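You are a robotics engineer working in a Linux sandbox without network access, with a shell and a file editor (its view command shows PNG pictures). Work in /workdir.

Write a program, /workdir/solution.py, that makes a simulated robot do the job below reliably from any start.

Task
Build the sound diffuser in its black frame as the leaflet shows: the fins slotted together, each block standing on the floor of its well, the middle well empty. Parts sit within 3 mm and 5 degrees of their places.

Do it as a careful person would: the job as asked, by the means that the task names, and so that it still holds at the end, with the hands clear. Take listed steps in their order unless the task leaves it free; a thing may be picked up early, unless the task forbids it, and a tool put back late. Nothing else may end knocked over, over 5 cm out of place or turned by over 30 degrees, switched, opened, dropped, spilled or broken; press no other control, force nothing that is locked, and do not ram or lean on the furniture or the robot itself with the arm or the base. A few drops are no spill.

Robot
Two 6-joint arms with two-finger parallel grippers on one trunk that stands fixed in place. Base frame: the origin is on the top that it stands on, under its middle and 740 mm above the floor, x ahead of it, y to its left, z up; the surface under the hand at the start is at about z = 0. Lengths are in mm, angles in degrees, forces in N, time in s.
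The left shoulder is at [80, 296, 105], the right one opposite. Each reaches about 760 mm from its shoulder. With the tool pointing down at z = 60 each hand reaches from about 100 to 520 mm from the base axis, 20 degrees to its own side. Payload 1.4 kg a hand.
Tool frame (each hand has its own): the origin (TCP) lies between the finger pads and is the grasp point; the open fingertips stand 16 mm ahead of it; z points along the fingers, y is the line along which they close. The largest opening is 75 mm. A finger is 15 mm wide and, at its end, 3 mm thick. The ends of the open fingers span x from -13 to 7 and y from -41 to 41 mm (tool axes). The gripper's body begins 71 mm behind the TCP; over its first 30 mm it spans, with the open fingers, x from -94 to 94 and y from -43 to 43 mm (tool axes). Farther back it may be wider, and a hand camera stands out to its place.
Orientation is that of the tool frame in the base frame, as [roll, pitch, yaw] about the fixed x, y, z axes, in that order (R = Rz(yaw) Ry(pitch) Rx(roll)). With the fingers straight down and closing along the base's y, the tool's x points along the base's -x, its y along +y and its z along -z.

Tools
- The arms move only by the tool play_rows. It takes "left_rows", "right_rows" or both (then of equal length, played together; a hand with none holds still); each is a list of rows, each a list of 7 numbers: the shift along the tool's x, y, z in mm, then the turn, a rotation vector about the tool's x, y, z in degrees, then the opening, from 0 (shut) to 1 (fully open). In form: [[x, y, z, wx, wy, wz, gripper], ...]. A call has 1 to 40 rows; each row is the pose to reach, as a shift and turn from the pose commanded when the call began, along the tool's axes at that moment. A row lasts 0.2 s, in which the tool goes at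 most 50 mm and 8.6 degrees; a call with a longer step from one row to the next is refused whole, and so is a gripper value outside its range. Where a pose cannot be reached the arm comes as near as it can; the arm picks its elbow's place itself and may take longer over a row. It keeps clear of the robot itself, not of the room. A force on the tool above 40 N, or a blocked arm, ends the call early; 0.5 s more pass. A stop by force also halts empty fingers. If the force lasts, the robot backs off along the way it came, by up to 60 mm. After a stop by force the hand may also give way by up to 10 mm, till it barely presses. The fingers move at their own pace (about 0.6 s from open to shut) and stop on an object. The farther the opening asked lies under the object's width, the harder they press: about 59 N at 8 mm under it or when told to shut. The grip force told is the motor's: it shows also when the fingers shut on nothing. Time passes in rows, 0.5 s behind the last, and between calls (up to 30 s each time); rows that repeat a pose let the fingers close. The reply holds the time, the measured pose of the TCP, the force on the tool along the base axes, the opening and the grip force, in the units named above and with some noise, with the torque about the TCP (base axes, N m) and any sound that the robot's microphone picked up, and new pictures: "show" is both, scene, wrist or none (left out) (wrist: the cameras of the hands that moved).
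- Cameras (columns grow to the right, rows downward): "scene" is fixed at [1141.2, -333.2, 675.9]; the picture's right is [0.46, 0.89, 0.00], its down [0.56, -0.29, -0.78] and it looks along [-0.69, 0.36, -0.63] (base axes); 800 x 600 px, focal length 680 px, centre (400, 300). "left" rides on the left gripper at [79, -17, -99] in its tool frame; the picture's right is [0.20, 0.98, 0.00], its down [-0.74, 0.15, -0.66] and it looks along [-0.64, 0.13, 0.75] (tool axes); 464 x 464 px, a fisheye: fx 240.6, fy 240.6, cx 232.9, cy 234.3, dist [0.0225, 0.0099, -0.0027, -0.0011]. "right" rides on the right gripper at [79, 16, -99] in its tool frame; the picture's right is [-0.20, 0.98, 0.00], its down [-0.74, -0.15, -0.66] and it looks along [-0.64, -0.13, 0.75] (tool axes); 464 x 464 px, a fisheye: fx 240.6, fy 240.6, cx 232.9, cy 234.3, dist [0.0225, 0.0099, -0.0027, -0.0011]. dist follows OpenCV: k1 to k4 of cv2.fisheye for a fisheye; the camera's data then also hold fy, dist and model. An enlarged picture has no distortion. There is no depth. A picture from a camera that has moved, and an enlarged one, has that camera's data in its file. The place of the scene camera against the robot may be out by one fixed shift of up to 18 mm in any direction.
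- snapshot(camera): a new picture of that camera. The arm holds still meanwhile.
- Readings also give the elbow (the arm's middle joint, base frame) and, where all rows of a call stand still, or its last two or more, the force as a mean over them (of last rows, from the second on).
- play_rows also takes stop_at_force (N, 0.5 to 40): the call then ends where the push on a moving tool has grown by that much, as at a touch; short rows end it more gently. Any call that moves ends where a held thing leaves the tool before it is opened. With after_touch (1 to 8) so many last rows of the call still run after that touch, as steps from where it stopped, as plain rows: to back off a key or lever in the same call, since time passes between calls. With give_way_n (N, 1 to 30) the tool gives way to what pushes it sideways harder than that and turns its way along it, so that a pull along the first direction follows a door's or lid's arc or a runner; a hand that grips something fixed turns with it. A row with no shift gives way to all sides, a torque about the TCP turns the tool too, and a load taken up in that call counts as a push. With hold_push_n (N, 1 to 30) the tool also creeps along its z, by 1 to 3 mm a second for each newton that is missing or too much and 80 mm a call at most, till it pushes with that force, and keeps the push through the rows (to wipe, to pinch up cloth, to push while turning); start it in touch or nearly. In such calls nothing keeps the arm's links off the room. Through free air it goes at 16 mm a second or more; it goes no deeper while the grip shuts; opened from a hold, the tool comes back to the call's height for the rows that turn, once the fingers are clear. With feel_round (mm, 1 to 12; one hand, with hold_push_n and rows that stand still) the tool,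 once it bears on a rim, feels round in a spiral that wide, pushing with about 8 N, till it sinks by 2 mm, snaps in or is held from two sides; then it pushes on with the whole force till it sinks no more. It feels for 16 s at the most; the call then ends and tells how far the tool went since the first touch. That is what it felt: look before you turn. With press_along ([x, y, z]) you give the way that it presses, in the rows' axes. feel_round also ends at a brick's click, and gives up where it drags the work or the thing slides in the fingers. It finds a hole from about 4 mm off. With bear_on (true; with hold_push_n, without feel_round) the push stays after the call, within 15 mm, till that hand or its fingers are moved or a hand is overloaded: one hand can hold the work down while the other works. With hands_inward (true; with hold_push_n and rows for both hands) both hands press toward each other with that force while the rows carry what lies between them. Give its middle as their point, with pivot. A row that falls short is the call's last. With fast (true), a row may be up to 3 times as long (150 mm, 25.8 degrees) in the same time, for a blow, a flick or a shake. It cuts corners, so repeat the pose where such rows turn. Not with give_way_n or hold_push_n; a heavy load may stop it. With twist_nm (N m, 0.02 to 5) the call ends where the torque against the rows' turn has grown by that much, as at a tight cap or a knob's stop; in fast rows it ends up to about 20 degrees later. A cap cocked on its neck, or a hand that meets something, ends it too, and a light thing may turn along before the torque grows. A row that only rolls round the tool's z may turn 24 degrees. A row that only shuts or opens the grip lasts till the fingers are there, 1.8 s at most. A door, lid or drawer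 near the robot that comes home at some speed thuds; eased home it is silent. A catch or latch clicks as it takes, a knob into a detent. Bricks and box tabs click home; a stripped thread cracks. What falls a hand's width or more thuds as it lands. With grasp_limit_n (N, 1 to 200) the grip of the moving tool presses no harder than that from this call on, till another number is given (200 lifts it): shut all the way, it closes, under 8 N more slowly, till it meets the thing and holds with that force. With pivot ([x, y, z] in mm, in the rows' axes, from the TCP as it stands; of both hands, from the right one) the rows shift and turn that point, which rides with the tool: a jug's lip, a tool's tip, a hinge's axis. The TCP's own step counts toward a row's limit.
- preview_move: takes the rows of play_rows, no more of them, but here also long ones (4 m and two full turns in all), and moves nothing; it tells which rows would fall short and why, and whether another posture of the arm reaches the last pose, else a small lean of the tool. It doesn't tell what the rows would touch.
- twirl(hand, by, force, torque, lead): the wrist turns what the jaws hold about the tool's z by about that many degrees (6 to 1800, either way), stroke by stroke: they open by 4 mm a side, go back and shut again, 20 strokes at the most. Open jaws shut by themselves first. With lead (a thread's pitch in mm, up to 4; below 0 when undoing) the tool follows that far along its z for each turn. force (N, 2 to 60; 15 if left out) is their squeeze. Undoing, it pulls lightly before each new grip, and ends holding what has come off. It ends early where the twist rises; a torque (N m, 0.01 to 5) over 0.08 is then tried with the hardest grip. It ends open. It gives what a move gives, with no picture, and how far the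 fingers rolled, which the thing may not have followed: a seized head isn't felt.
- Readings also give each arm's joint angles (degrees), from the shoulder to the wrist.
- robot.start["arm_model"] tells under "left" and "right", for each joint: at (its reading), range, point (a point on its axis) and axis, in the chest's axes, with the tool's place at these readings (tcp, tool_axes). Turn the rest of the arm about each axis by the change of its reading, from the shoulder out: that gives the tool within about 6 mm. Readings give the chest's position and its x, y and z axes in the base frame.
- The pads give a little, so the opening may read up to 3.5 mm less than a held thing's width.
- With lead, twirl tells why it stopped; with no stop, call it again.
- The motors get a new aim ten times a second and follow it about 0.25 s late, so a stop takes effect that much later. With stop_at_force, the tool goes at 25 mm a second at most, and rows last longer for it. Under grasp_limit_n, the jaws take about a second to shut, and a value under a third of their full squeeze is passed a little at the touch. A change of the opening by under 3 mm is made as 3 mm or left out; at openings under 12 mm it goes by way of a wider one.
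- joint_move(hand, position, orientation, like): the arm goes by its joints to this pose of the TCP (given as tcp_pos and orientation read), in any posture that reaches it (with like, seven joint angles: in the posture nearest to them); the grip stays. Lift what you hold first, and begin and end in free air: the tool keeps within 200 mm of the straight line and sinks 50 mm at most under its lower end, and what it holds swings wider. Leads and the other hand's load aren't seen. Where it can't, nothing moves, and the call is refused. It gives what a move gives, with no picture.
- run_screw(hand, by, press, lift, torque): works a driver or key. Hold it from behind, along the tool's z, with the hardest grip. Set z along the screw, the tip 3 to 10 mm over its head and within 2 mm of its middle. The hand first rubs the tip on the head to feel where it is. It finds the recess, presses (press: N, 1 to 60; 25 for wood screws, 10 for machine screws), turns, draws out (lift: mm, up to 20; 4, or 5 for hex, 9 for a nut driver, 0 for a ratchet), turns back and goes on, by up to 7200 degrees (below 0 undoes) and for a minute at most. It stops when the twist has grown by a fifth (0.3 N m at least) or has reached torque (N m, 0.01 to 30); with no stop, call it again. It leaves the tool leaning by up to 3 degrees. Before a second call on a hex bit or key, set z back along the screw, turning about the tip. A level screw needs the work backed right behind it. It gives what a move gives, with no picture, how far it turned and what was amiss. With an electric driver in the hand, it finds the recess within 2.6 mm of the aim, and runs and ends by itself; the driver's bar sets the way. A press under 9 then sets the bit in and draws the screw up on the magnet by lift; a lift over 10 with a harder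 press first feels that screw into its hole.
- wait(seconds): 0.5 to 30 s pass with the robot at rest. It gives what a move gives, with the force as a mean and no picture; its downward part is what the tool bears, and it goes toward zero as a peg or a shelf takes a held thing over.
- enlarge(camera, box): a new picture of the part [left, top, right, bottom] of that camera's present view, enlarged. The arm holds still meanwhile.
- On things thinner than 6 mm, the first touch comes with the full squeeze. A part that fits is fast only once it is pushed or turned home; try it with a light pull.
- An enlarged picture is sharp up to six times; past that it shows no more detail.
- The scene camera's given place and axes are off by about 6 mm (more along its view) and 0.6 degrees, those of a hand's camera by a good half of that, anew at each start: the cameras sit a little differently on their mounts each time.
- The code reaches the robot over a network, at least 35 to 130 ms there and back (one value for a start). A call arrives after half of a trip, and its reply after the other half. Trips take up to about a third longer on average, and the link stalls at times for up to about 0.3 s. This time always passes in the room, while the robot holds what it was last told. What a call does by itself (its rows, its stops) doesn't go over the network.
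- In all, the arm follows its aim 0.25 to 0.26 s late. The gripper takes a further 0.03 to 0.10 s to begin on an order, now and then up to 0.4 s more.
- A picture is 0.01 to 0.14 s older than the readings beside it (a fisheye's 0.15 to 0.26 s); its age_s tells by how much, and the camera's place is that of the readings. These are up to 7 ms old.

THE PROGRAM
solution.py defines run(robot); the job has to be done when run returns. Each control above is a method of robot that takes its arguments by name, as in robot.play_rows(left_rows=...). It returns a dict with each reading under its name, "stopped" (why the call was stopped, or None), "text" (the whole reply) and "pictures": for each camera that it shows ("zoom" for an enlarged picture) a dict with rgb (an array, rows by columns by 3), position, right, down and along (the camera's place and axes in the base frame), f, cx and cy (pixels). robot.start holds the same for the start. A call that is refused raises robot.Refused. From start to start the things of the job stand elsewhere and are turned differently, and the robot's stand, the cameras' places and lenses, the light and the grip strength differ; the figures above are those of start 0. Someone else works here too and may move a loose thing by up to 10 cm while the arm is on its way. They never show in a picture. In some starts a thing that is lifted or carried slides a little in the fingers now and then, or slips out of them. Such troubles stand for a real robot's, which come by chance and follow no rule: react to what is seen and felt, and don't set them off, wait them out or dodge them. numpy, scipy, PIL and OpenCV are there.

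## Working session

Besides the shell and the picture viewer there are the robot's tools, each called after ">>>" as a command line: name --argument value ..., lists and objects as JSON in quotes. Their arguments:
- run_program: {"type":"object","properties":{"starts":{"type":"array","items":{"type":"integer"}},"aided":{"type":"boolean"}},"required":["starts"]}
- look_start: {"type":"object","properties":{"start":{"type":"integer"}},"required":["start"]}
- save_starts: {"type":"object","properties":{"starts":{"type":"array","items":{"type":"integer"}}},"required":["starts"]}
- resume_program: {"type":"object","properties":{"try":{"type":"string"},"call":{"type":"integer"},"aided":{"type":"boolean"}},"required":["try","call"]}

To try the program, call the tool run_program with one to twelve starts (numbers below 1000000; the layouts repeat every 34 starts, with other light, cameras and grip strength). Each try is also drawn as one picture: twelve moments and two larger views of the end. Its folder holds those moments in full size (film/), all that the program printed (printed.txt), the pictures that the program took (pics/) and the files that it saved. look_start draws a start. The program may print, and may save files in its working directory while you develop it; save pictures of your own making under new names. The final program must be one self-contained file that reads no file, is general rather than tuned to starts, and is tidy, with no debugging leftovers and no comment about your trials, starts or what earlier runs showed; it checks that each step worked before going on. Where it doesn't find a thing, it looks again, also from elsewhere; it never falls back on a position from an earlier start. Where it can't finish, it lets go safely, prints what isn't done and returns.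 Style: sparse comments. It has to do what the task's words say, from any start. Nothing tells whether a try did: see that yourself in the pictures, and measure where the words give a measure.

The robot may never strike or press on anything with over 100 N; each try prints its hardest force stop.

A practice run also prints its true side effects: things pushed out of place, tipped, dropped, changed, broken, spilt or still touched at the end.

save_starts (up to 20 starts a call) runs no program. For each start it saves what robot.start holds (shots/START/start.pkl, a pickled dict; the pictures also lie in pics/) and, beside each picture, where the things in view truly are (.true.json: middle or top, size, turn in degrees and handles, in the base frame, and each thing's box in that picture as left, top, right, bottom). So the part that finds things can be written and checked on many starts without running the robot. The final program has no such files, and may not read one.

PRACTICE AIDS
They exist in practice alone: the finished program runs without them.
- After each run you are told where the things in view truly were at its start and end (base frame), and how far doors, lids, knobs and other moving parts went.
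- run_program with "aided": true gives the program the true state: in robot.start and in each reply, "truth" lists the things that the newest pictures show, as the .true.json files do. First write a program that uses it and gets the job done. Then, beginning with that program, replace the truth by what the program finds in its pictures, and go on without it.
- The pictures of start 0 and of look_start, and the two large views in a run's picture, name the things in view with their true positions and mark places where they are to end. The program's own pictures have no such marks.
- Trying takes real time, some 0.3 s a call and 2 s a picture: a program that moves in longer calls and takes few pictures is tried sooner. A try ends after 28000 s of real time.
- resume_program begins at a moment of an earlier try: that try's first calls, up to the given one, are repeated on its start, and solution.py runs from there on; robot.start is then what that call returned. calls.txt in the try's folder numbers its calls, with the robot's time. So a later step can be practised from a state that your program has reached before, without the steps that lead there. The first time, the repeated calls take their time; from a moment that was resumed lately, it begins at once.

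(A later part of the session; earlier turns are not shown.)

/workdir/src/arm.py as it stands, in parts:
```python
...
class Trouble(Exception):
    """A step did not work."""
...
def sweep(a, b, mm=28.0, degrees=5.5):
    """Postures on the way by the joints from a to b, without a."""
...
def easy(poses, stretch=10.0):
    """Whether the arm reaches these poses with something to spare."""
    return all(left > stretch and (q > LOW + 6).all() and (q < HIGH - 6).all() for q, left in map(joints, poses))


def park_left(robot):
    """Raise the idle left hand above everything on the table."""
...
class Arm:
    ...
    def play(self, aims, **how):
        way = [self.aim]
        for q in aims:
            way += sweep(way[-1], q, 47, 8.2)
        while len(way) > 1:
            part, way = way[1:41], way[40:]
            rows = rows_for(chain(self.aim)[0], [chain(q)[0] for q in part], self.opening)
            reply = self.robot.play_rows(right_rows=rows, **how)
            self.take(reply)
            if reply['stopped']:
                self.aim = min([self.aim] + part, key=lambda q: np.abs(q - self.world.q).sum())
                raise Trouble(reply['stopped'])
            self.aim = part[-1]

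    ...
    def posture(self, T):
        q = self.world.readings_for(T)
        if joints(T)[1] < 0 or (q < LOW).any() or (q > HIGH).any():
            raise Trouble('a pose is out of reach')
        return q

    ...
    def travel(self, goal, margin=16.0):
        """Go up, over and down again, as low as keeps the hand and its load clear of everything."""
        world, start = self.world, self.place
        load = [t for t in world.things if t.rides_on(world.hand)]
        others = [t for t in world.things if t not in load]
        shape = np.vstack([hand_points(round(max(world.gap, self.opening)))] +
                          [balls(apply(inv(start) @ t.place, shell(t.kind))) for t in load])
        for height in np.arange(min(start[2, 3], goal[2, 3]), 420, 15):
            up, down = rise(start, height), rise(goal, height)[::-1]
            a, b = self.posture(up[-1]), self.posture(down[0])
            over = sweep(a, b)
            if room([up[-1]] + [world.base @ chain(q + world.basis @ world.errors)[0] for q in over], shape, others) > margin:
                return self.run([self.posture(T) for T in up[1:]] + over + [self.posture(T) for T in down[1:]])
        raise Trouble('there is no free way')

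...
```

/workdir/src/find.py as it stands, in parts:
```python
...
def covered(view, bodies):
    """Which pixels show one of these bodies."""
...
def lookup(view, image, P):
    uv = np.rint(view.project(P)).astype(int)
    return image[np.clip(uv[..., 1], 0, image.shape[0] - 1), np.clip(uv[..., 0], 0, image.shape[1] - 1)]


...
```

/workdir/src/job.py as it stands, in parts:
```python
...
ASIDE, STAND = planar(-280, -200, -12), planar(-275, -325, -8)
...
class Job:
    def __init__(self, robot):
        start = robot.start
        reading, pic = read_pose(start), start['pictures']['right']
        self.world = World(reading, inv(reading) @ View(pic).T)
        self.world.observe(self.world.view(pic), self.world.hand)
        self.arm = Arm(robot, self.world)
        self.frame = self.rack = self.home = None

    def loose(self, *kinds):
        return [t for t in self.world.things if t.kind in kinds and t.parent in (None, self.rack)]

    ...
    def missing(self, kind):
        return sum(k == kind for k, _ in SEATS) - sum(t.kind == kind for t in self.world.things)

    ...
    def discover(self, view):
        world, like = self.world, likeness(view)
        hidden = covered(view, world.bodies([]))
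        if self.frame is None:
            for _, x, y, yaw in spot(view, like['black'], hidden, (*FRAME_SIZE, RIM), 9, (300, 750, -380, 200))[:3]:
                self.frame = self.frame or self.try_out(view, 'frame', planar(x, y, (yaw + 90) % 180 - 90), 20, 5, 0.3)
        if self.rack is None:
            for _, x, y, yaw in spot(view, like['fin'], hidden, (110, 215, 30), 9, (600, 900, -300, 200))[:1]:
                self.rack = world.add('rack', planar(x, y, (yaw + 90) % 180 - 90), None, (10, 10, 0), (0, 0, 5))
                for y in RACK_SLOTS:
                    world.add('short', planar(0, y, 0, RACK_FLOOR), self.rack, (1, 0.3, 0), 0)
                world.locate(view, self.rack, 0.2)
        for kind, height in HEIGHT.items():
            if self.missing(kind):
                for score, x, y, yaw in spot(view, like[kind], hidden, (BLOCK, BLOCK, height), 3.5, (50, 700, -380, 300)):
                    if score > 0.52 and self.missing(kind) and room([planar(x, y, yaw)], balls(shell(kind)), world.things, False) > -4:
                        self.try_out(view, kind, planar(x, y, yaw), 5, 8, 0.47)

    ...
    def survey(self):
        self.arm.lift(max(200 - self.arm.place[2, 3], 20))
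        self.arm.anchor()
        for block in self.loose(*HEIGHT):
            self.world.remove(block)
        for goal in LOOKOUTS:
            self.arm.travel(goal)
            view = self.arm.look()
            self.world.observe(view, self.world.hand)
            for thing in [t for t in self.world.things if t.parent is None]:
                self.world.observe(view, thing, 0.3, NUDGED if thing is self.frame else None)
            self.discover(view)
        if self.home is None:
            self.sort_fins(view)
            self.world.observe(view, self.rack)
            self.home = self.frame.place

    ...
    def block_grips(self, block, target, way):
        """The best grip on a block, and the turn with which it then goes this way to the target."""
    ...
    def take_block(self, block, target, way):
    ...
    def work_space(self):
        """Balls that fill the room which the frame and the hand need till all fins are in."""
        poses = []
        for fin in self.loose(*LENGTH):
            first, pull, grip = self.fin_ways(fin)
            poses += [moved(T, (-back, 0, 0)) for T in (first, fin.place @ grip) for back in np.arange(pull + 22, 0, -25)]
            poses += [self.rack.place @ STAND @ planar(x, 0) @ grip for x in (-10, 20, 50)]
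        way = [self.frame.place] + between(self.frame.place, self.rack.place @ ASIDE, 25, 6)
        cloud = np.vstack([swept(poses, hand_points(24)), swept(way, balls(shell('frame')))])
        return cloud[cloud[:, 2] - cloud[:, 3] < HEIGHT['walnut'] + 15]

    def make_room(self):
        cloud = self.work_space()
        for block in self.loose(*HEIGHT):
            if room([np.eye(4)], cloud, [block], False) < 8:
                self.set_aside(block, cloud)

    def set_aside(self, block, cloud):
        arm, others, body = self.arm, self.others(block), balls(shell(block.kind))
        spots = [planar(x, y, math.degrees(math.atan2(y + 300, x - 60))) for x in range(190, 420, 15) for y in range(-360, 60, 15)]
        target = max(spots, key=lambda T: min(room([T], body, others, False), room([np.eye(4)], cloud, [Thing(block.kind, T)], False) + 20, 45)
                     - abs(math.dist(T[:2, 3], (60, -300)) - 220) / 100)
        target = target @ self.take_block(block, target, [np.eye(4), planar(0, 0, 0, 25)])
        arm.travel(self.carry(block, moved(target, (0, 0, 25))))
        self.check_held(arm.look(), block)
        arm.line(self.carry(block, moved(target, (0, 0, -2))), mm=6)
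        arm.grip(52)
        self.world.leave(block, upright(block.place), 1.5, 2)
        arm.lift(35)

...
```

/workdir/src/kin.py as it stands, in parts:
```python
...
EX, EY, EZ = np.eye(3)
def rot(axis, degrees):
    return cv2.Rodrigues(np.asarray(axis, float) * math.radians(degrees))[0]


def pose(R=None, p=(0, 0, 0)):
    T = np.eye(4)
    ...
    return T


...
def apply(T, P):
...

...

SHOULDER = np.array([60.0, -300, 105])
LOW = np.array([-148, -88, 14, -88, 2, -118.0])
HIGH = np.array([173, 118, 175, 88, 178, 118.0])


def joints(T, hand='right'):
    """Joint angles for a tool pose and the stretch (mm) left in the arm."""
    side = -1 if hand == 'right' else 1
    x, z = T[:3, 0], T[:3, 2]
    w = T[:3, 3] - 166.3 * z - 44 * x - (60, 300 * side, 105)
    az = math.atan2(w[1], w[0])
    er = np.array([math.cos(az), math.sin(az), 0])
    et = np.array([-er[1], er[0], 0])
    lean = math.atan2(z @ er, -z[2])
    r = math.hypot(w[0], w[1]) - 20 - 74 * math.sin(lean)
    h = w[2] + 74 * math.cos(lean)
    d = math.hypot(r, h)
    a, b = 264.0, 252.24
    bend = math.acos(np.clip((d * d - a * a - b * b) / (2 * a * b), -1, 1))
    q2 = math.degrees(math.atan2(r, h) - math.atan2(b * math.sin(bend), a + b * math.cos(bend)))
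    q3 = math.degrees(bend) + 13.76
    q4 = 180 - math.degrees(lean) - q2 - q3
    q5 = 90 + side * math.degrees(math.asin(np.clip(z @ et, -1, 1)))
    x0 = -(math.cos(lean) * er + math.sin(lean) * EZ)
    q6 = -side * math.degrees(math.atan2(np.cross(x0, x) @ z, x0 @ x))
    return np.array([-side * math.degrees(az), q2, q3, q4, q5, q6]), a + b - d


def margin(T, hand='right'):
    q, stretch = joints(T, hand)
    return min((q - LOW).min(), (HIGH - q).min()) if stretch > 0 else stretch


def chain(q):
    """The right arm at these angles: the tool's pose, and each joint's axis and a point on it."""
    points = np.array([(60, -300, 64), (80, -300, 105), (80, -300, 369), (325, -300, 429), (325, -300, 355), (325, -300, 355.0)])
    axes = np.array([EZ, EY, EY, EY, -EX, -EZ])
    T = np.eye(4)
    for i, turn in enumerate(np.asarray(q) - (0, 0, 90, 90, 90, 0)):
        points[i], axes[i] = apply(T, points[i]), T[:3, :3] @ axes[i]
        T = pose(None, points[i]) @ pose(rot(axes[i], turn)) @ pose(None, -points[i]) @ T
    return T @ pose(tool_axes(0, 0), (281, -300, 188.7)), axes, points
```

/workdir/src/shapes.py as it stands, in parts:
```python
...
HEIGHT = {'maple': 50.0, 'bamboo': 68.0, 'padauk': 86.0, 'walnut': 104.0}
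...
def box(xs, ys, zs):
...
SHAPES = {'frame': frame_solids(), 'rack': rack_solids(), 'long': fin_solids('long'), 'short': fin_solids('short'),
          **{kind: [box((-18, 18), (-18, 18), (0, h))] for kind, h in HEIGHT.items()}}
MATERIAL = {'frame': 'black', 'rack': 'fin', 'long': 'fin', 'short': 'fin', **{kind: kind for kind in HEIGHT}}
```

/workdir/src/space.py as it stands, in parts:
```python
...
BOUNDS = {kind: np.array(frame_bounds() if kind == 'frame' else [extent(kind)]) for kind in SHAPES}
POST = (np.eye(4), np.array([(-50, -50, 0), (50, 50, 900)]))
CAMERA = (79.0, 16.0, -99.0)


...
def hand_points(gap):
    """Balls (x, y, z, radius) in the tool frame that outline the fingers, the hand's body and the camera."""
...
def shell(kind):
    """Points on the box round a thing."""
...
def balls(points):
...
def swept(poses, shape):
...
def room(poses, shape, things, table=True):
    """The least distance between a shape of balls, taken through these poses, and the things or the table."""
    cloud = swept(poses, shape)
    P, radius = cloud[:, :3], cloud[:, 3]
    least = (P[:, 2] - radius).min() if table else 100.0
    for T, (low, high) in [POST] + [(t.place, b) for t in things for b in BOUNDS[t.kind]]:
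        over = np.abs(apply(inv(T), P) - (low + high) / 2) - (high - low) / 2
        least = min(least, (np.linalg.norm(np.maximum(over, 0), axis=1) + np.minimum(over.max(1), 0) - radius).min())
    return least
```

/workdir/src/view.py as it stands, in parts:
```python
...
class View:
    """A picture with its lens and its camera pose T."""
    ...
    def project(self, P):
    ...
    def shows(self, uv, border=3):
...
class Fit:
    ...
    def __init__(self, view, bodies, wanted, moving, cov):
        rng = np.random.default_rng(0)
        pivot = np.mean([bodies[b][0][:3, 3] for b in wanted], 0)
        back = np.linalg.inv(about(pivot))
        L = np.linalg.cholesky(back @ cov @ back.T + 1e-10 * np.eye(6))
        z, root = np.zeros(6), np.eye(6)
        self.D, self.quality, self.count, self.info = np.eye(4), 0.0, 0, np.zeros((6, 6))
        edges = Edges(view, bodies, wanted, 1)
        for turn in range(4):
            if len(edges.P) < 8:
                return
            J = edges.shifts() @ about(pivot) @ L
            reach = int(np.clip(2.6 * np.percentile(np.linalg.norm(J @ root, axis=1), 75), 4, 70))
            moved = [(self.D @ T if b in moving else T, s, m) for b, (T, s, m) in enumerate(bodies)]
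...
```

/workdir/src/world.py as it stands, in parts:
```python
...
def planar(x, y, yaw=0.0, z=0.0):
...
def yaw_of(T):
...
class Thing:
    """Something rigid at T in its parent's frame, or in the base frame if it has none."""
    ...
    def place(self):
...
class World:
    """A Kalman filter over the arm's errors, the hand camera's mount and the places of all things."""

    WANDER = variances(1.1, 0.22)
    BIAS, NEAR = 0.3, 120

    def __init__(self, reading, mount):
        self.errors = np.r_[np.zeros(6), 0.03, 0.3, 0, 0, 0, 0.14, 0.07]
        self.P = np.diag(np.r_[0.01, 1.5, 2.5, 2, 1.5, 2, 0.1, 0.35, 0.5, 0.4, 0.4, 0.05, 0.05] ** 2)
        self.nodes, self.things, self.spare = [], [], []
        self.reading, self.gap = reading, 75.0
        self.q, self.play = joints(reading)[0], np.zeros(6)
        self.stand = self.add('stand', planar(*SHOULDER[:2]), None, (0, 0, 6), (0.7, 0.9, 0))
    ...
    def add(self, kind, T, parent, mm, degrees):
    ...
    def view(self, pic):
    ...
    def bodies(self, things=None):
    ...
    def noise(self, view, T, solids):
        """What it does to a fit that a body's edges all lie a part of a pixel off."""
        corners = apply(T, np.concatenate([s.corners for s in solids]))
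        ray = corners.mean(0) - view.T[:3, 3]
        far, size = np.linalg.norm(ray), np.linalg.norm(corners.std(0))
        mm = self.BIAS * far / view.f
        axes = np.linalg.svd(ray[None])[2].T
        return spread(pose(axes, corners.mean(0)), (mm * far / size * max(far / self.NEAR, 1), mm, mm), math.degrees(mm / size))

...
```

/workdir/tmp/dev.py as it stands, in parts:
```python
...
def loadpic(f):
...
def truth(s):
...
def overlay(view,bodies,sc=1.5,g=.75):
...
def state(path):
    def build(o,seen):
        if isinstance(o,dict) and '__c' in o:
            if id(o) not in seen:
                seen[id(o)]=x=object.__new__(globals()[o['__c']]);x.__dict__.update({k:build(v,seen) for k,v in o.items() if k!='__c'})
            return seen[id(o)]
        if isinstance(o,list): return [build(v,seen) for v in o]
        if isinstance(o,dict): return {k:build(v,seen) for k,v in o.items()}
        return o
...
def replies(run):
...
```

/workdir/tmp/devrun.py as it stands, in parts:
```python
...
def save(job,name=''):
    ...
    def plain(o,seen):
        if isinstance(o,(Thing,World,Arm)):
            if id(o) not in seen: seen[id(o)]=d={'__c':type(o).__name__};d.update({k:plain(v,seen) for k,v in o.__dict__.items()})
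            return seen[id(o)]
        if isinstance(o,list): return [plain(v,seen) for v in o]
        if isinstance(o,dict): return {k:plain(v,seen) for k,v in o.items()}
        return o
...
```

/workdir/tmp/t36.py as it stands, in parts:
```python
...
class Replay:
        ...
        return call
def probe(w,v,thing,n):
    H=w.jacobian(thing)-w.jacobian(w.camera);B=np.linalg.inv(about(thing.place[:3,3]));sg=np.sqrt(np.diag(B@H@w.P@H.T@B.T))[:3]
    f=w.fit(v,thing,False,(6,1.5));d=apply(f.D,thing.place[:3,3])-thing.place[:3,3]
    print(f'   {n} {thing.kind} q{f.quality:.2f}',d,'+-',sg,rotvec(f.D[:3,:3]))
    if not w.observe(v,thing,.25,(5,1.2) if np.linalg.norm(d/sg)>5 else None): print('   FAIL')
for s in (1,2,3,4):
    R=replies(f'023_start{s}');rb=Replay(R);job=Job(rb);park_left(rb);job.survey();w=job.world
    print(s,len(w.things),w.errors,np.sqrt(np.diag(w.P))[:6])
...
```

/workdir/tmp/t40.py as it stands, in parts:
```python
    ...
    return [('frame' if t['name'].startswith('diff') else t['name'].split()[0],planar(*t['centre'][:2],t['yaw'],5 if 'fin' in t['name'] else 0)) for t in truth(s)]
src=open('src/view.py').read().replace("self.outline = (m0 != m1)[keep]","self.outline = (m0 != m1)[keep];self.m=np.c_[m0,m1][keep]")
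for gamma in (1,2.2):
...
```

```bash
cd /workdir && python - <<'E'
s=open('src/world.py').read()
s=s.replace(" * max(far / self.NEAR, 1)","").replace("BIAS, NEAR = 0.3, 120","BIAS = 0.3")
open('src/world.py','w').write(s)
s=open('src/view.py').read()
s=s.replace("z, root = np.zeros(6), np.eye(6)","z, root = np.zeros(6), 1.4 * np.eye(6)")
open('src/view.py','w').write(s)
s=open('src/kin.py').read()
s=s.replace("HIGH = np.array([173, 118, 175,","HIGH = np.array([173, 118, 147,")
a=s.index("def margin(");b=s.index("def chain(")
s=s[:a]+'''def cramp(T, q):
    """How far the hand and its camera are from meeting the arm's own shoulder."""
    out = rot(EZ, q[0]) @ EX
    upper = math.sin(math.radians(q[1])) * out + math.cos(math.radians(q[1])) * EZ
    camera = apply(T, CAMERA) - SHOULDER - 20 * out
    return min(np.linalg.norm(camera - max(camera @ upper, 0) * upper) - 67, math.dist(T[:2, 3], SHOULDER[:2]) - 120)


'''+s[b:]
s=s.replace("SHOULDER = np.array([60.0, -300, 105])\n","SHOULDER, CAMERA = np.array([60.0, -300, 105]), (79.0, 16.0, -99.0)\n")
s=s.replace('''def joints(T, hand='right'):
    """Joint angles for a tool pose and the stretch (mm) left in the arm."""
    side = -1 if hand == 'right' else 1
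''','''def joints(T):
    """The right arm's joint angles for a tool pose, and the stretch (mm) left in it."""
''').replace("- (60, 300 * side, 105)","- SHOULDER").replace("90 + side * math","90 - math").replace("q6 = -side * math","q6 = math").replace("[-side * math.degrees(az)","[math.degrees(az)")
open('src/kin.py','w').write(s)
s=open('src/space.py').read()
s=s.replace("CAMERA = (79.0, 16.0, -99.0)\n","")
open('src/space.py','w').write(s)
s=open('src/arm.py').read()
s=s.replace('''    return all(left > stretch and (q > LOW + 6).all() and (q < HIGH - 6).all() for q, left in map(joints, poses))
''','''    return all(left > stretch and (q > LOW + 6).all() and (q < HIGH - 6).all() and cramp(T, q) > 12
               for T, (q, left) in zip(poses, map(joints, poses)))
''')
s=s.replace('''            if reply['stopped']:
                self.aim = min([self.aim] + part, key=lambda q: np.abs(q - self.world.q).sum())
                raise Trouble(reply['stopped'])
''','''            if reply['stopped'] or 'right hand out of reach' in reply['text']:
                self.aim = self.world.q.copy()
                raise Trouble(reply['stopped'] or 'the arm fell short')
''')
s=s.replace("or (q > HIGH).any():\n","or (q > HIGH).any() or cramp(T, q) < 0:\n")
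s=s.replace('''            over = sweep(a, b)
            if room([up[-1]] + [world.base @ chain(q + world.basis @ world.errors)[0] for q in over], shape, others) > margin:
''','''            over = sweep(a, b)
            poses = [world.base @ chain(q + world.basis @ world.errors)[0] for q in over]
            if room([up[-1]] + poses, shape, others) > margin and min(map(cramp, poses, over)) > 5:
''')
open('src/arm.py','w').write(s)
s=open('src/job.py').read()
a=s.index("        spots = [planar(x, y, math");b=s.index("        target = target @ self.take_block(block, target, [np.eye(4), planar(0, 0, 0, 25)])")
s=s[:a]+'''        spots = [planar(x, y, math.degrees(math.atan2(y - SHOULDER[1], x - SHOULDER[0])))
                 for x in range(150, 700, 15) for y in range(-380, 120, 15) if 200 < math.dist((x, y), SHOULDER[:2]) < 610]

        def merit(T):
            free = min(room([T], body, others, False), room([np.eye(4)], cloud, [Thing(block.kind, T)], False) + 20)
            return min(free, 45) - abs(math.dist(T[:2, 3], SHOULDER[:2]) - 300) / 40

        target = max(filter(self.bare, spots), key=merit)
'''+s[b:]
s=s.replace('''    def set_aside(''','''    def bare(self, T):
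        """Whether the survey saw bare table all round this place."""
        ring = apply(T, [(0, 0, 0)] + [rot(EZ, a) @ (42, 0, 0) for a in range(0, 360, 30)])
        return np.any([(lookup(view, like, ring) > 0.5) & view.shows(view.project(ring)) for view, like in self.sights], 0).all()

    def set_aside(''')
s=s.replace("        self.frame = self.rack = self.home = None\n","        self.frame = self.rack = self.home = None\n        self.sights = []\n")
s=s.replace("        hidden = covered(view, world.bodies([]))\n","        hidden = covered(view, world.bodies([]))\n        self.sights = self.sights[-3:] + [(view, like['table'] * ~hidden)]\n")
open('src/job.py','w').write(s)
E
sed -i 's/if isinstance(o,(Thing,World,Arm)):/if isinstance(o,tuple): return tuple(plain(v,seen) for v in o)\n        if isinstance(o,(Thing,World,Arm,View)):/; s/        if isinstance(o,list): return \[build(v,seen) for v in o\]/        if isinstance(o,(list,tuple)): return type(o)([build(v,seen) for v in o])/' tmp/devrun.py tmp/dev.py
cat > tmp/t41.py <<'E'
exec(open('tmp/t36.py').read().split("def probe")[0])
import time
print(sorted(round(math.dist(t['centre'][:2],(60,-300))) for s in range(34) if s not in(8,31) for t in truth(s) if 'block' in t['name'])[:12])
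class Stop(Exception): pass
for s in (1,2,3,4):
    R=replies(f'023_start{s}');rb=Replay(R);job=Job(rb);park_left(rb);job.survey();w=job.world
    def take(block,target,way):
        g=job.block_grips(block,target,way);print(s,block.kind,block.place[:2,3],'->',target[:2,3],joints(block.place@g[0])[0].round(),joints(target@g[1]@g[0])[0].round(),'%.1f'%(time.time()-t0));block.T=target;raise Stop
    job.take_block=take
    for k in range(5):
        t0=time.time()
        try: job.make_room();break
        except Stop: pass
        except Trouble as e: print(s,e);break
    if s==2:
        for y in range(-400,120,20): print(''.join('.' if job.bare(planar(x,y)) else '#' for x in range(100,760,10)),y)
E
python tmp/t41.py
```

```text
[161, 162, 162, 162, 166, 174, 174, 176, 179, 180, 181, 181]
2 maple [ 388.95 -209.03] -> [ 315. -125.] [ 16.  17. 101.  53.  89.  -7.] [ 34.  10. 109.  51.  90.  -0.] 1.3
2 walnut [402.86 109.1 ] -> [ 540. -350.] [ 48.  44.  51.  57.  77. -23.] [-6. 28. 78. 44. 90. -0.] 1.2
2 walnut [403.03 108.59] -> [ 630. -305.] [ 47.  38.  63.  47.  74. -24.] [-1. 47. 49. 49. 90. -0.] 1.1
################################################################## -400
################################################################## -380
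################################################################## -360
####....##############..............................############## -340
####......#############.............................#.############ -320
####.......#############................................#......... -300
####.........###########.....##................................... -280
####.........########.############................................ -260
####.......########################............................... -240
####......##########################.............................. -220
#######....#########################..........######.............. -200
###################################......#############............ -180
#######################..########....##################....####### -160
###################.............#######################...######## -140
###################.........############################.######### -120
######################...######################################### -100
..#......##############..######################################### -80
....############################################################## -60
...############################################################### -40
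.################################################################# -20
.################################################################# 0
..################################################################ 20
...################################################..############# 40
######..######################################.......############# 60
#######..################################............############# 80
#####################################.############################ 100
3 maple [ 335.33 -195.29] -> [ 540. -350.] [ 21.  -3. 123.  39.  91.   2.] [-6. 39. 68. 53. 90.  0.] 1.2
3 walnut [390.88  62.8 ] -> [ 195. -125.] [ 50.  39.  59.  62. 105.  34.] [ 52. -27. 132.  50.  90.   0.] 1.2
4 padauk [384.29  41.84] -> [ 540. -350.] [ 48.  39.  60.  67. 104.  43.] [-6. 39. 61. 60. 90.  0.] 1.2
```

```bash
cd /workdir && cat shots/*/pics/*.true.json | grep -o '"name": "[^"]*"' | sort | uniq -c; python tmp/tile.py tmp/o.jpg 4 0.5 1 shots/{1,2,3,5,6,7,9,10,12,13,14,15}/pics/000_scene.png
```

```text
    297 "name": "bamboo diffuser block"
     99 "name": "diffuser frame"
    198 "name": "long fin"
    396 "name": "maple diffuser block"
    198 "name": "padauk diffuser block"
    396 "name": "short fin"
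```

View /workdir/tmp/o.jpg

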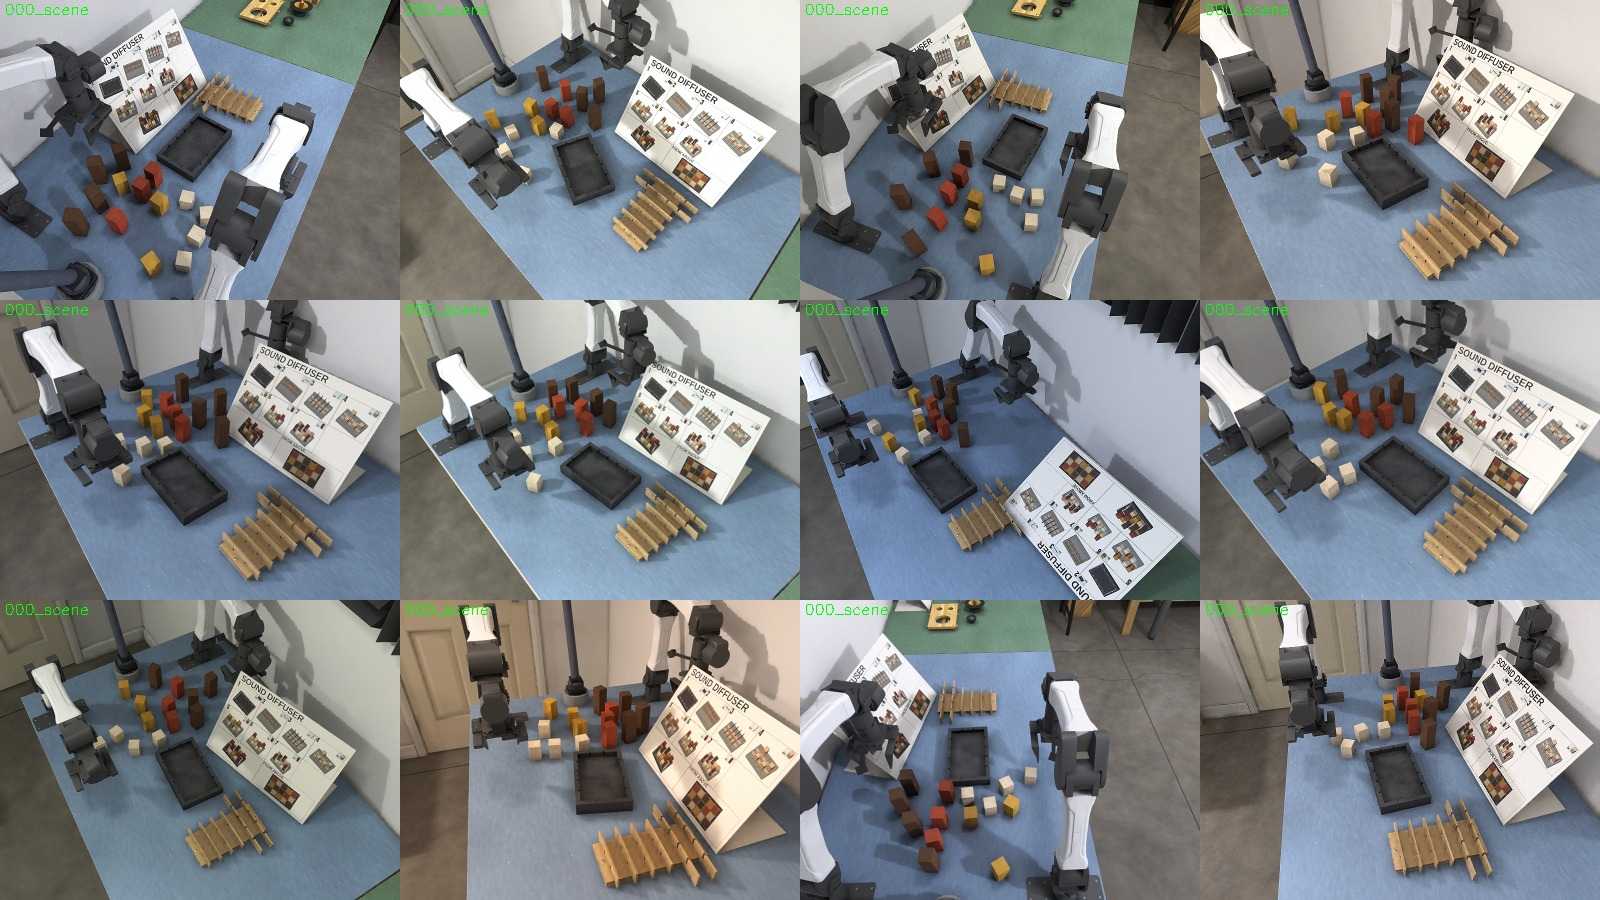

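```bash
cd /workdir && cat > tmp/t42.py <<'E'
exec(open('tmp/dev.py').read())
from scipy.optimize import least_squares
v=View(loadpic('shots/4/pics/000_scene'))
def corners(p):
    x,y,yaw,W,H,lean=p;return apply(planar(x,y,yaw),[(s*W/2,h*H*math.sin(math.radians(lean)),h*H*math.cos(math.radians(lean))) for s,h in((-1,1),(1,1),(1,0),(-1,0))])
for s,uv in ((4,[(127,185),(296,47),(378,192),None]),(2,[(1299-800,116),(1552-800,263),(1426-800,416),(1231-800,296)]),(12,[(487,1350-1200),(711,1498-1200),(603,1652-1200),(414,1492-1200)])):
    v=View(loadpic(f'shots/{s}/pics/000_scene'));k=[i for i in range(4) if uv[i]]
    o=least_squares(lambda p:np.r_[(v.project(corners(p))[k]-[uv[i] for i in k]).ravel(),.01*(p-[550,150,0,420,297,30])],[550,150,0,420,297,30]);print(s,o.x,o.fun[:8])
E
python tmp/t42.py
```

```text
4 [533.81 163.86  -0.02 411.36 301.65  30.02] [ 0.    0.   -0.   -0.    0.   -0.   -0.16  0.14]
2 [706.77 122.01   4.3  378.6  329.92  20.77] [-2.75  4.93  1.91 -4.44 -2.63  4.77  3.59 -5.05]
12 [650.87 139.42  15.8  414.39 295.13  34.74] [ 0.77 -2.05  0.33  2.63  0.07 -3.23 -1.36  2.57]
```

```bash
cd /workdir && python - <<'E'
s=open('src/job.py').read()
a=s.index("    def bare(");b=s.index("    def set_aside(")
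s=s[:a]+s[b:]
s=s.replace("        self.sights = []\n","").replace("        self.sights = self.sights[-3:] + [(view, like['table'] * ~hidden)]\n","")
s=s.replace("for y in range(-380, 120, 15) if 200 < math.dist((x, y), SHOULDER[:2]) < 610]","for y in np.arange((self.rack.place @ STAND)[1, 3], 200, 15) if 200 < math.dist((x, y), SHOULDER[:2]) < 570]")
s=s.replace("max(filter(self.bare, spots), key=merit)","max(spots, key=merit)")
s=s.replace("""        cloud = np.vstack([swept(poses, hand_points(24)), swept(way, balls(shell('frame')))])
""","""        cloud = np.vstack([swept(poses, hand_points(24)), swept(way, balls(shell('frame'))),
                           swept([self.rack.place @ STAND], balls(shell('long')) + (0, 0, 0, 20))])
""")
s=s.replace("""                    if score > 0.52 and self.missing(kind) and room([planar(x, y, yaw)], balls(shell(kind)), world.things, False) > -4:
""","""                    if score > 0.52 and self.missing(kind) and room([planar(x, y, 0, 20)], np.zeros((1, 4)), world.things) > 12:
""")
s=s.replace("""        for kind, height in HEIGHT.items():
            if self.missing(kind):""","""        if not self.loose('leaflet'):
            score, T = spot_leaflet(view, like['paper'])
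            if score > 0.6:
                world.add('leaflet', T, None, 0, 0)
        for kind, height in HEIGHT.items():
            if self.missing(kind):""")
s=s.replace("for thing in [t for t in self.world.things if t.parent is None]:","for thing in self.loose('frame', 'rack', *HEIGHT):")
open('src/job.py','w').write(s)
s=open('src/shapes.py').read()
s=s.replace("""          **{kind: [box(""","""          'leaflet': [box((-210, 210), (0, 4), (0, 297))], **{kind: [box(""")
s=s.replace("'short': 'fin', **","'short': 'fin', 'leaflet': 'paper', **")
open('src/shapes.py','w').write(s)
s=open('src/find.py').read()
s+='''

def spot_leaflet(view, like):
    """The score and pose of the leaning leaflet, by the white border along its foot and up its sides."""
    lean = pose(rot(EX, -30))
    border = np.array([(x, 0, 0, 0, 0, 1) for x in range(-180, 181, 40)] + [(210 * s, 0, z, -s, 0, 0) for s in (-1, 1) for z in (15, 35, 55)])
    feet = np.array([(x, y, 0) for x in range(400, 850, 6) for y in range(0, 300, 4)])
    best = []
    for yaw in range(-40, 41, 2):
        inner, outer = (lookup(view, like, feet[:, None] + apply(planar(0, 0, yaw) @ lean, border[:, :3] + d * border[:, 3:])) for d in (5, -6))
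        score = (inner - outer).mean(1)
        best.append((score.max(), planar(*feet[score.argmax(), :2], yaw) @ lean))
    return max(best, key=lambda b: b[0])
'''
open('src/find.py','w').write(s)
E
cat > tmp/t41.py <<'E'
exec(open('tmp/t36.py').read().split("def probe")[0])
import time
class Stop(Exception): pass
_sl=spot_leaflet
def spot_leaflet(v,l):
    t=time.time();r=_sl(v,l);print('  leaflet',round(r[0],2),r[1][:2,3],round(yaw_of(r[1])),round(time.time()-t,1));return (0,r[1]) if r[1] is None else r
ims=[]
for s in (1,2,3,4):
    R=replies(f'023_start{s}');rb=Replay(R);job=Job(rb);park_left(rb);job.survey();w=job.world
    ims.append(overlay(w.view(R[9][3]['pictures']['right']),w.bodies(),1))
    print(len(w.things),[t.place[:2,3].round() for t in job.loose('walnut')])
    def take(block,target,way):
        g=job.block_grips(block,target,way);print(s,block.kind,block.place[:2,3],'->',target[:2,3],joints(block.place@g[0])[0].round(),joints(target@g[1]@g[0])[0].round(),'%.1f'%(time.time()-t0));block.T=target;raise Stop
    job.take_block=take
    for k in range(5):
        t0=time.time()
        try: job.make_room();break
        except Stop: pass
        except Trouble as e: print(s,e);break
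cv2.imwrite('tmp/o.jpg',np.hstack(ims))
E
python tmp/t41.py
```

```text
  leaflet 0.64 [610. 120.] -4 0.4
23 [array([349., 141.]), array([203., 109.]), array([122., 107.]), array([277., 170.])]
  leaflet 0.83 [682. 136.] -2 0.4
23 [array([402., 109.]), array([306., 140.]), array([114., 108.]), array([321., 214.])]
2 maple [ 388.49 -209.08] -> [150.   187.22] [ 15.  12. 107.  46.  88.  -7.] [80. 50. 49. 66. 90. -0.] 2.8
2 walnut [402.08 109.  ] -> [ 315.   -127.78] [ 48.  44.  51.  58.  77. -25.] [ 34. -11. 123.  38.  90.   0.] 2.9
  leaflet 0.67 [586. 144.] -12 0.4
23 [array([391.,  63.]), array([318., 150.]), array([185., 182.]), array([78., 78.])]
3 maple [ 335.35 -195.34] -> [ 195.   -131.45] [ 21.  -3. 123.  39.  91.   2.] [ 51. -21. 138.  43.  90.  -0.] 2.6
3 walnut [390.86  62.73] -> [ 615.   -296.45] [ 53.  30.  76.  46. 111.  34.] [ 0. 42. 58. 45. 90. -0.] 2.5
  leaflet 0.78 [550. 136.] 2 0.4
23 [array([378., 109.]), array([273., 113.]), array([124.,  41.]), array([261., 184.])]
4 padauk [384.29  41.85] -> [150.   152.38] [ 48.  39.  60.  67. 104.  43.] [79. 33. 70. 57. 90. -0.] 2.7
```

```bash
cd /workdir && python - <<'E'
s=open('src/space.py').read()
s=s.replace("POST = (np.eye(4), np.array([(-50, -50, 0), (50, 50, 900)]))","ROBOT = [(np.eye(4), np.array(b)) for b in (((-50, -50, 0), (50, 50, 900)), ((-20, 235, 0), (135, 370, 400)))]")
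s=s.replace("[POST] + ","ROBOT + ")
open('src/space.py','w').write(s)
s=open('src/job.py').read()
s=s.replace("[1, 3], 200, 15)","[1, 3], 150, 15)").replace("if score > 0.6:","if score > 0.55:")
open('src/job.py','w').write(s)
E
./build.sh tmp/devrun.py tmp/exp9.py
```

```text
(no output)
```

>>> run_program --starts '[1,2,3,4]'

```text
start 1: the program ran to its end; ended at 60 s after 31 calls; force stops 0; side effects: df long1 is still touched; picture: runs/025_start1/film.png
truly, at the start (base frame, mm): diffuser frame middle [513.0, -19.0, 18.0], turned -5.0 degrees; long fin middle [760.0, 37.0, 22.0], turned 0.0 degrees; long fin middle [760.0, 75.0, 22.0], turned 0.0 degrees; short fin middle [760.0, -115.0, 22.0], turned 0.0 degrees; short fin middle [760.0, -77.0, 22.0], turned 0.0 degrees; short fin middle [760.0, -39.0, 22.0], turned 0.0 degrees; short fin middle [760.0, -1.0, 22.0], turned 0.0 degrees; maple diffuser block middle [310.0, -174.0, 25.0], turned 34.0 degrees; maple diffuser block middle [245.0, -181.0, 25.0], turned 0.0 degrees; maple diffuser block middle [173.0, -186.0, 25.0], turned 22.0 degrees; maple diffuser block middle [324.0, -103.0, 25.0], turned 17.0 degrees; bamboo diffuser block middle [273.0, -44.0, 34.0], turned -5.0 degrees; bamboo diffuser block middle [270.0, 88.0, 34.0], turned -35.0 degrees; bamboo diffuser block middle [123.0, -122.0, 34.0], turned -20.0 degrees; padauk diffuser block middle [338.0, 21.0, 43.0], turned -2.0 degrees; padauk diffuser block middle [280.0, 20.0, 43.0], turned -1.0 degrees
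truly, at the end (base frame, mm): diffuser frame middle [477.0, -215.0, 18.0], turned -10.0 degrees; long fin middle [484.0, -340.0, 36.0], turned -8.0 degrees; long fin middle [760.0, 75.0, 22.0], turned 0.0 degrees; short fin middle [760.0, -115.0, 22.0], turned 0.0 degrees; short fin middle [760.0, -77.0, 22.0], turned 0.0 degrees; short fin middle [760.0, -39.0, 22.0], turned 0.0 degrees; short fin middle [760.0, -1.0, 22.0], turned 0.0 degrees; maple diffuser block middle [310.0, -174.0, 25.0], turned 34.0 degrees; maple diffuser block middle [245.0, -181.0, 25.0], turned 0.0 degrees; maple diffuser block middle [173.0, -186.0, 25.0], turned 22.0 degrees; maple diffuser block middle [324.0, -103.0, 25.0], turned 17.0 degrees; bamboo diffuser block middle [273.0, -44.0, 34.0], turned -5.0 degrees; bamboo diffuser block middle [270.0, 88.0, 34.0], turned -35.0 degrees; bamboo diffuser block middle [123.0, -122.0, 34.0], turned -20.0 degrees; padauk diffuser block middle [338.0, 21.0, 43.0], turned -2.0 degrees; padauk diffuser block middle [280.0, 20.0, 43.0], turned -1.0 degrees
trouble at 30 a pose is out of reach
ain
    job=Job(Counter(robot));job.work();job.arm.look();log('=== DONE')
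                            ~~~~~~~~^^
  File "solution.py", line 1306, in work
    self.recover(trouble)
    ~~~~~~~~~~~~^^^^^^^^^
  File "solution.py", line 1413, in recover
    if held and self.world.gap>1.5: raise Trouble('holding')
                                    ^^^^^^^^^^^^^^^^^^^^^^^^
<run_path>.Trouble: holding

start 2: the program ran to its end; ended at 155 s after 79 calls; force stops 0; side effects: df long1 is still touched; picture: runs/025_start2/film.png
truly, at the start (base frame, mm): diffuser frame middle [499.0, -57.0, 18.0], turned -24.0 degrees; long fin middle [760.0, 37.0, 22.0], turned 0.0 degrees; long fin middle [760.0, 75.0, 22.0], turned 0.0 degrees; short fin middle [760.0, -115.0, 22.0], turned 0.0 degrees; short fin middle [760.0, -77.0, 22.0], turned 0.0 degrees; short fin middle [760.0, -39.0, 22.0], turned 0.0 degrees; short fin middle [760.0, -1.0, 22.0], turned 0.0 degrees; maple diffuser block middle [386.0, -212.0, 25.0], turned 22.0 degrees; maple diffuser block middle [267.0, -203.0, 25.0], turned -11.0 degrees; maple diffuser block middle [220.0, -137.0, 25.0], turned -14.0 degrees; maple diffuser block middle [329.0, -20.0, 25.0], turned 14.0 degrees; bamboo diffuser block middle [270.0, -52.0, 34.0], turned 0.0 degrees; bamboo diffuser block middle [184.0, -17.0, 34.0], turned 18.0 degrees; bamboo diffuser block middle [127.0, -152.0, 34.0], turned -20.0 degrees; padauk diffuser block middle [319.0, 42.0, 43.0], turned 7.0 degrees; padauk diffuser block middle [253.0, 28.0, 43.0], turned 4.0 degrees
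truly, at the end (base frame, mm): diffuser frame middle [475.0, -215.0, 18.0], turned -12.0 degrees; long fin middle [694.0, 35.0, 63.0], turned 0.0 degrees; long fin middle [760.0, 75.0, 22.0], turned 0.0 degrees; short fin middle [760.0, -115.0, 22.0], turned 0.0 degrees; short fin middle [760.0, -77.0, 22.0], turned 0.0 degrees; short fin middle [760.0, -39.0, 22.0], turned 0.0 degrees; short fin middle [760.0, -1.0, 22.0], turned 0.0 degrees; maple diffuser block middle [312.0, -134.0, 25.0], turned 33.0 degrees; maple diffuser block middle [267.0, -203.0, 25.0], turned -11.0 degrees; maple diffuser block middle [220.0, -137.0, 25.0], turned -14.0 degrees; maple diffuser block middle [329.0, -20.0, 25.0], turned 14.0 degrees; bamboo diffuser block middle [270.0, -52.0, 34.0], turned 0.0 degrees; bamboo diffuser block middle [184.0, -17.0, 34.0], turned 18.0 degrees; bamboo diffuser block middle [127.0, -152.0, 34.0], turned -20.0 degrees; padauk diffuser block middle [319.0, 42.0, 43.0], turned 7.0 degrees; padauk diffuser block middle [253.0, 28.0, 43.0], turned 4.0 degrees
trouble at 11 a maple block is not where it was
trouble at 28 stopped in row 5 (right hand): the held thing left the tool; the commanded pose is now the measured one
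trouble at 78 a pose is out of reach
ain
    job=Job(Counter(robot));job.work();job.arm.look();log('=== DONE')
                            ~~~~~~~~^^
  File "solution.py", line 1306, in work
    self.recover(trouble)
    ~~~~~~~~~~~~^^^^^^^^^
  File "solution.py", line 1413, in recover
    if held and self.world.gap>1.5: raise Trouble('holding')
                                    ^^^^^^^^^^^^^^^^^^^^^^^^
<run_path>.Trouble: holding

start 3: the program ran to its end; ended at 95 s after 49 calls; force stops 0; side effects: df long1 is still touched; picture: runs/025_start3/film.png
truly, at the start (base frame, mm): diffuser frame middle [515.0, -78.0, 18.0], turned -8.0 degrees; long fin middle [760.0, 37.0, 22.0], turned 0.0 degrees; long fin middle [760.0, 75.0, 22.0], turned 0.0 degrees; short fin middle [760.0, -115.0, 22.0], turned 0.0 degrees; short fin middle [760.0, -77.0, 22.0], turned 0.0 degrees; short fin middle [760.0, -39.0, 22.0], turned 0.0 degrees; short fin middle [760.0, -1.0, 22.0], turned 0.0 degrees; maple diffuser block middle [345.0, -199.0, 25.0], turned 19.0 degrees; maple diffuser block middle [262.0, -204.0, 25.0], turned 14.0 degrees; maple diffuser block middle [331.0, -140.0, 25.0], turned -1.0 degrees; maple diffuser block middle [350.0, -75.0, 25.0], turned 10.0 degrees; bamboo diffuser block middle [268.0, -27.0, 34.0], turned -3.0 degrees; bamboo diffuser block middle [210.0, -44.0, 34.0], turned 0.0 degrees; bamboo diffuser block middle [106.0, -127.0, 34.0], turned 29.0 degrees; padauk diffuser block middle [327.0, 48.0, 43.0], turned -7.0 degrees; padauk diffuser block middle [259.0, 54.0, 43.0], turned -10.0 degrees
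truly, at the end (base frame, mm): diffuser frame middle [483.0, -214.0, 18.0], turned -10.0 degrees; long fin middle [700.0, 36.0, 38.0], turned 0.0 degrees; long fin middle [760.0, 75.0, 22.0], turned 0.0 degrees; short fin middle [760.0, -115.0, 22.0], turned 0.0 degrees; short fin middle [760.0, -77.0, 22.0], turned 0.0 degrees; short fin middle [760.0, -39.0, 22.0], turned 0.0 degrees; short fin middle [760.0, -1.0, 22.0], turned 0.0 degrees; maple diffuser block middle [203.0, -135.0, 25.0], turned 51.0 degrees; maple diffuser block middle [350.0, -75.0, 25.0], turned 10.0 degrees; bamboo diffuser block middle [268.0, -27.0, 34.0], turned -3.0 degrees; bamboo diffuser block middle [158.0, -9.0, 34.0], turned 4.0 degrees; bamboo diffuser block middle [106.0, -127.0, 34.0], turned 29.0 degrees; padauk diffuser block middle [327.0, 48.0, 43.0], turned -7.0 degrees; padauk diffuser block middle [259.0, 54.0, 43.0], turned -10.0 degrees; padauk diffuser block middle [173.0, 52.0, 43.0], turned -14.0 degrees; walnut diffuser block middle [88.0, 75.0, 52.0], turned -31.0 degrees
trouble at 48 a pose is out of reach
ain
    job=Job(Counter(robot));job.work();job.arm.look();log('=== DONE')
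                            ~~~~~~~~^^
  File "solution.py", line 1306, in work
    self.recover(trouble)
    ~~~~~~~~~~~~^^^^^^^^^
  File "solution.py", line 1413, in recover
    if held and self.world.gap>1.5: raise Trouble('holding')
                                    ^^^^^^^^^^^^^^^^^^^^^^^^
<run_path>.Trouble: holding

start 4: the program ran to its end; ended at 54 s after 29 calls; force stops 0; side effects: df long1 is still touched; picture: runs/025_start4/film.png
truly, at the start (base frame, mm): diffuser frame middle [490.0, -86.0, 18.0], turned 8.0 degrees; long fin middle [760.0, 37.0, 22.0], turned 0.0 degrees; long fin middle [760.0, 75.0, 22.0], turned 0.0 degrees; short fin middle [760.0, -115.0, 22.0], turned 0.0 degrees; short fin middle [760.0, -77.0, 22.0], turned 0.0 degrees; short fin middle [760.0, -39.0, 22.0], turned 0.0 degrees; short fin middle [760.0, -1.0, 22.0], turned 0.0 degrees; maple diffuser block middle [330.0, -97.0, 25.0], turned 4.0 degrees; maple diffuser block middle [247.0, -199.0, 25.0], turned 0.0 degrees; maple diffuser block middle [180.0, -110.0, 25.0], turned 36.0 degrees; maple diffuser block middle [315.0, -156.0, 25.0], turned 10.0 degrees; bamboo diffuser block middle [270.0, -53.0, 34.0], turned 13.0 degrees; bamboo diffuser block middle [193.0, -23.0, 34.0], turned -33.0 degrees; bamboo diffuser block middle [104.0, -90.0, 34.0], turned 14.0 degrees; padauk diffuser block middle [385.0, 40.0, 43.0], turned 4.0 degrees; padauk diffuser block middle [265.0, 30.0, 43.0], turned -31.0 degrees
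truly, at the end (base frame, mm): diffuser frame middle [480.0, -217.0, 18.0], turned -11.0 degrees; long fin middle [694.0, 35.0, 56.0], turned 0.0 degrees; long fin middle [760.0, 75.0, 22.0], turned 0.0 degrees; short fin middle [760.0, -115.0, 22.0], turned 0.0 degrees; short fin middle [760.0, -77.0, 22.0], turned 0.0 degrees; short fin middle [760.0, -39.0, 22.0], turned 0.0 degrees; short fin middle [760.0, -1.0, 22.0], turned 0.0 degrees; maple diffuser block middle [330.0, -97.0, 25.0], turned 4.0 degrees; maple diffuser block middle [247.0, -199.0, 25.0], turned 0.0 degrees; maple diffuser block middle [180.0, -110.0, 25.0], turned 36.0 degrees; bamboo diffuser block middle [270.0, -53.0, 34.0], turned 13.0 degrees; bamboo diffuser block middle [193.0, -23.0, 34.0], turned -33.0 degrees; bamboo diffuser block middle [104.0, -90.0, 34.0], turned 14.0 degrees; padauk diffuser block middle [385.0, 40.0, 43.0], turned 4.0 degrees; padauk diffuser block middle [265.0, 30.0, 43.0], turned -31.0 degrees; padauk diffuser block middle [187.0, 56.0, 43.0], turned 7.0 degrees
trouble at 28 a pose is out of reach
ain
    job=Job(Counter(robot));job.work();job.arm.look();log('=== DONE')
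                            ~~~~~~~~^^
  File "solution.py", line 1306, in work
    self.recover(trouble)
    ~~~~~~~~~~~~^^^^^^^^^
  File "solution.py", line 1413, in recover
    if held and self.world.gap>1.5: raise Trouble('holding')
                                    ^^^^^^^^^^^^^^^^^^^^^^^^
<run_path>.Trouble: holding
```

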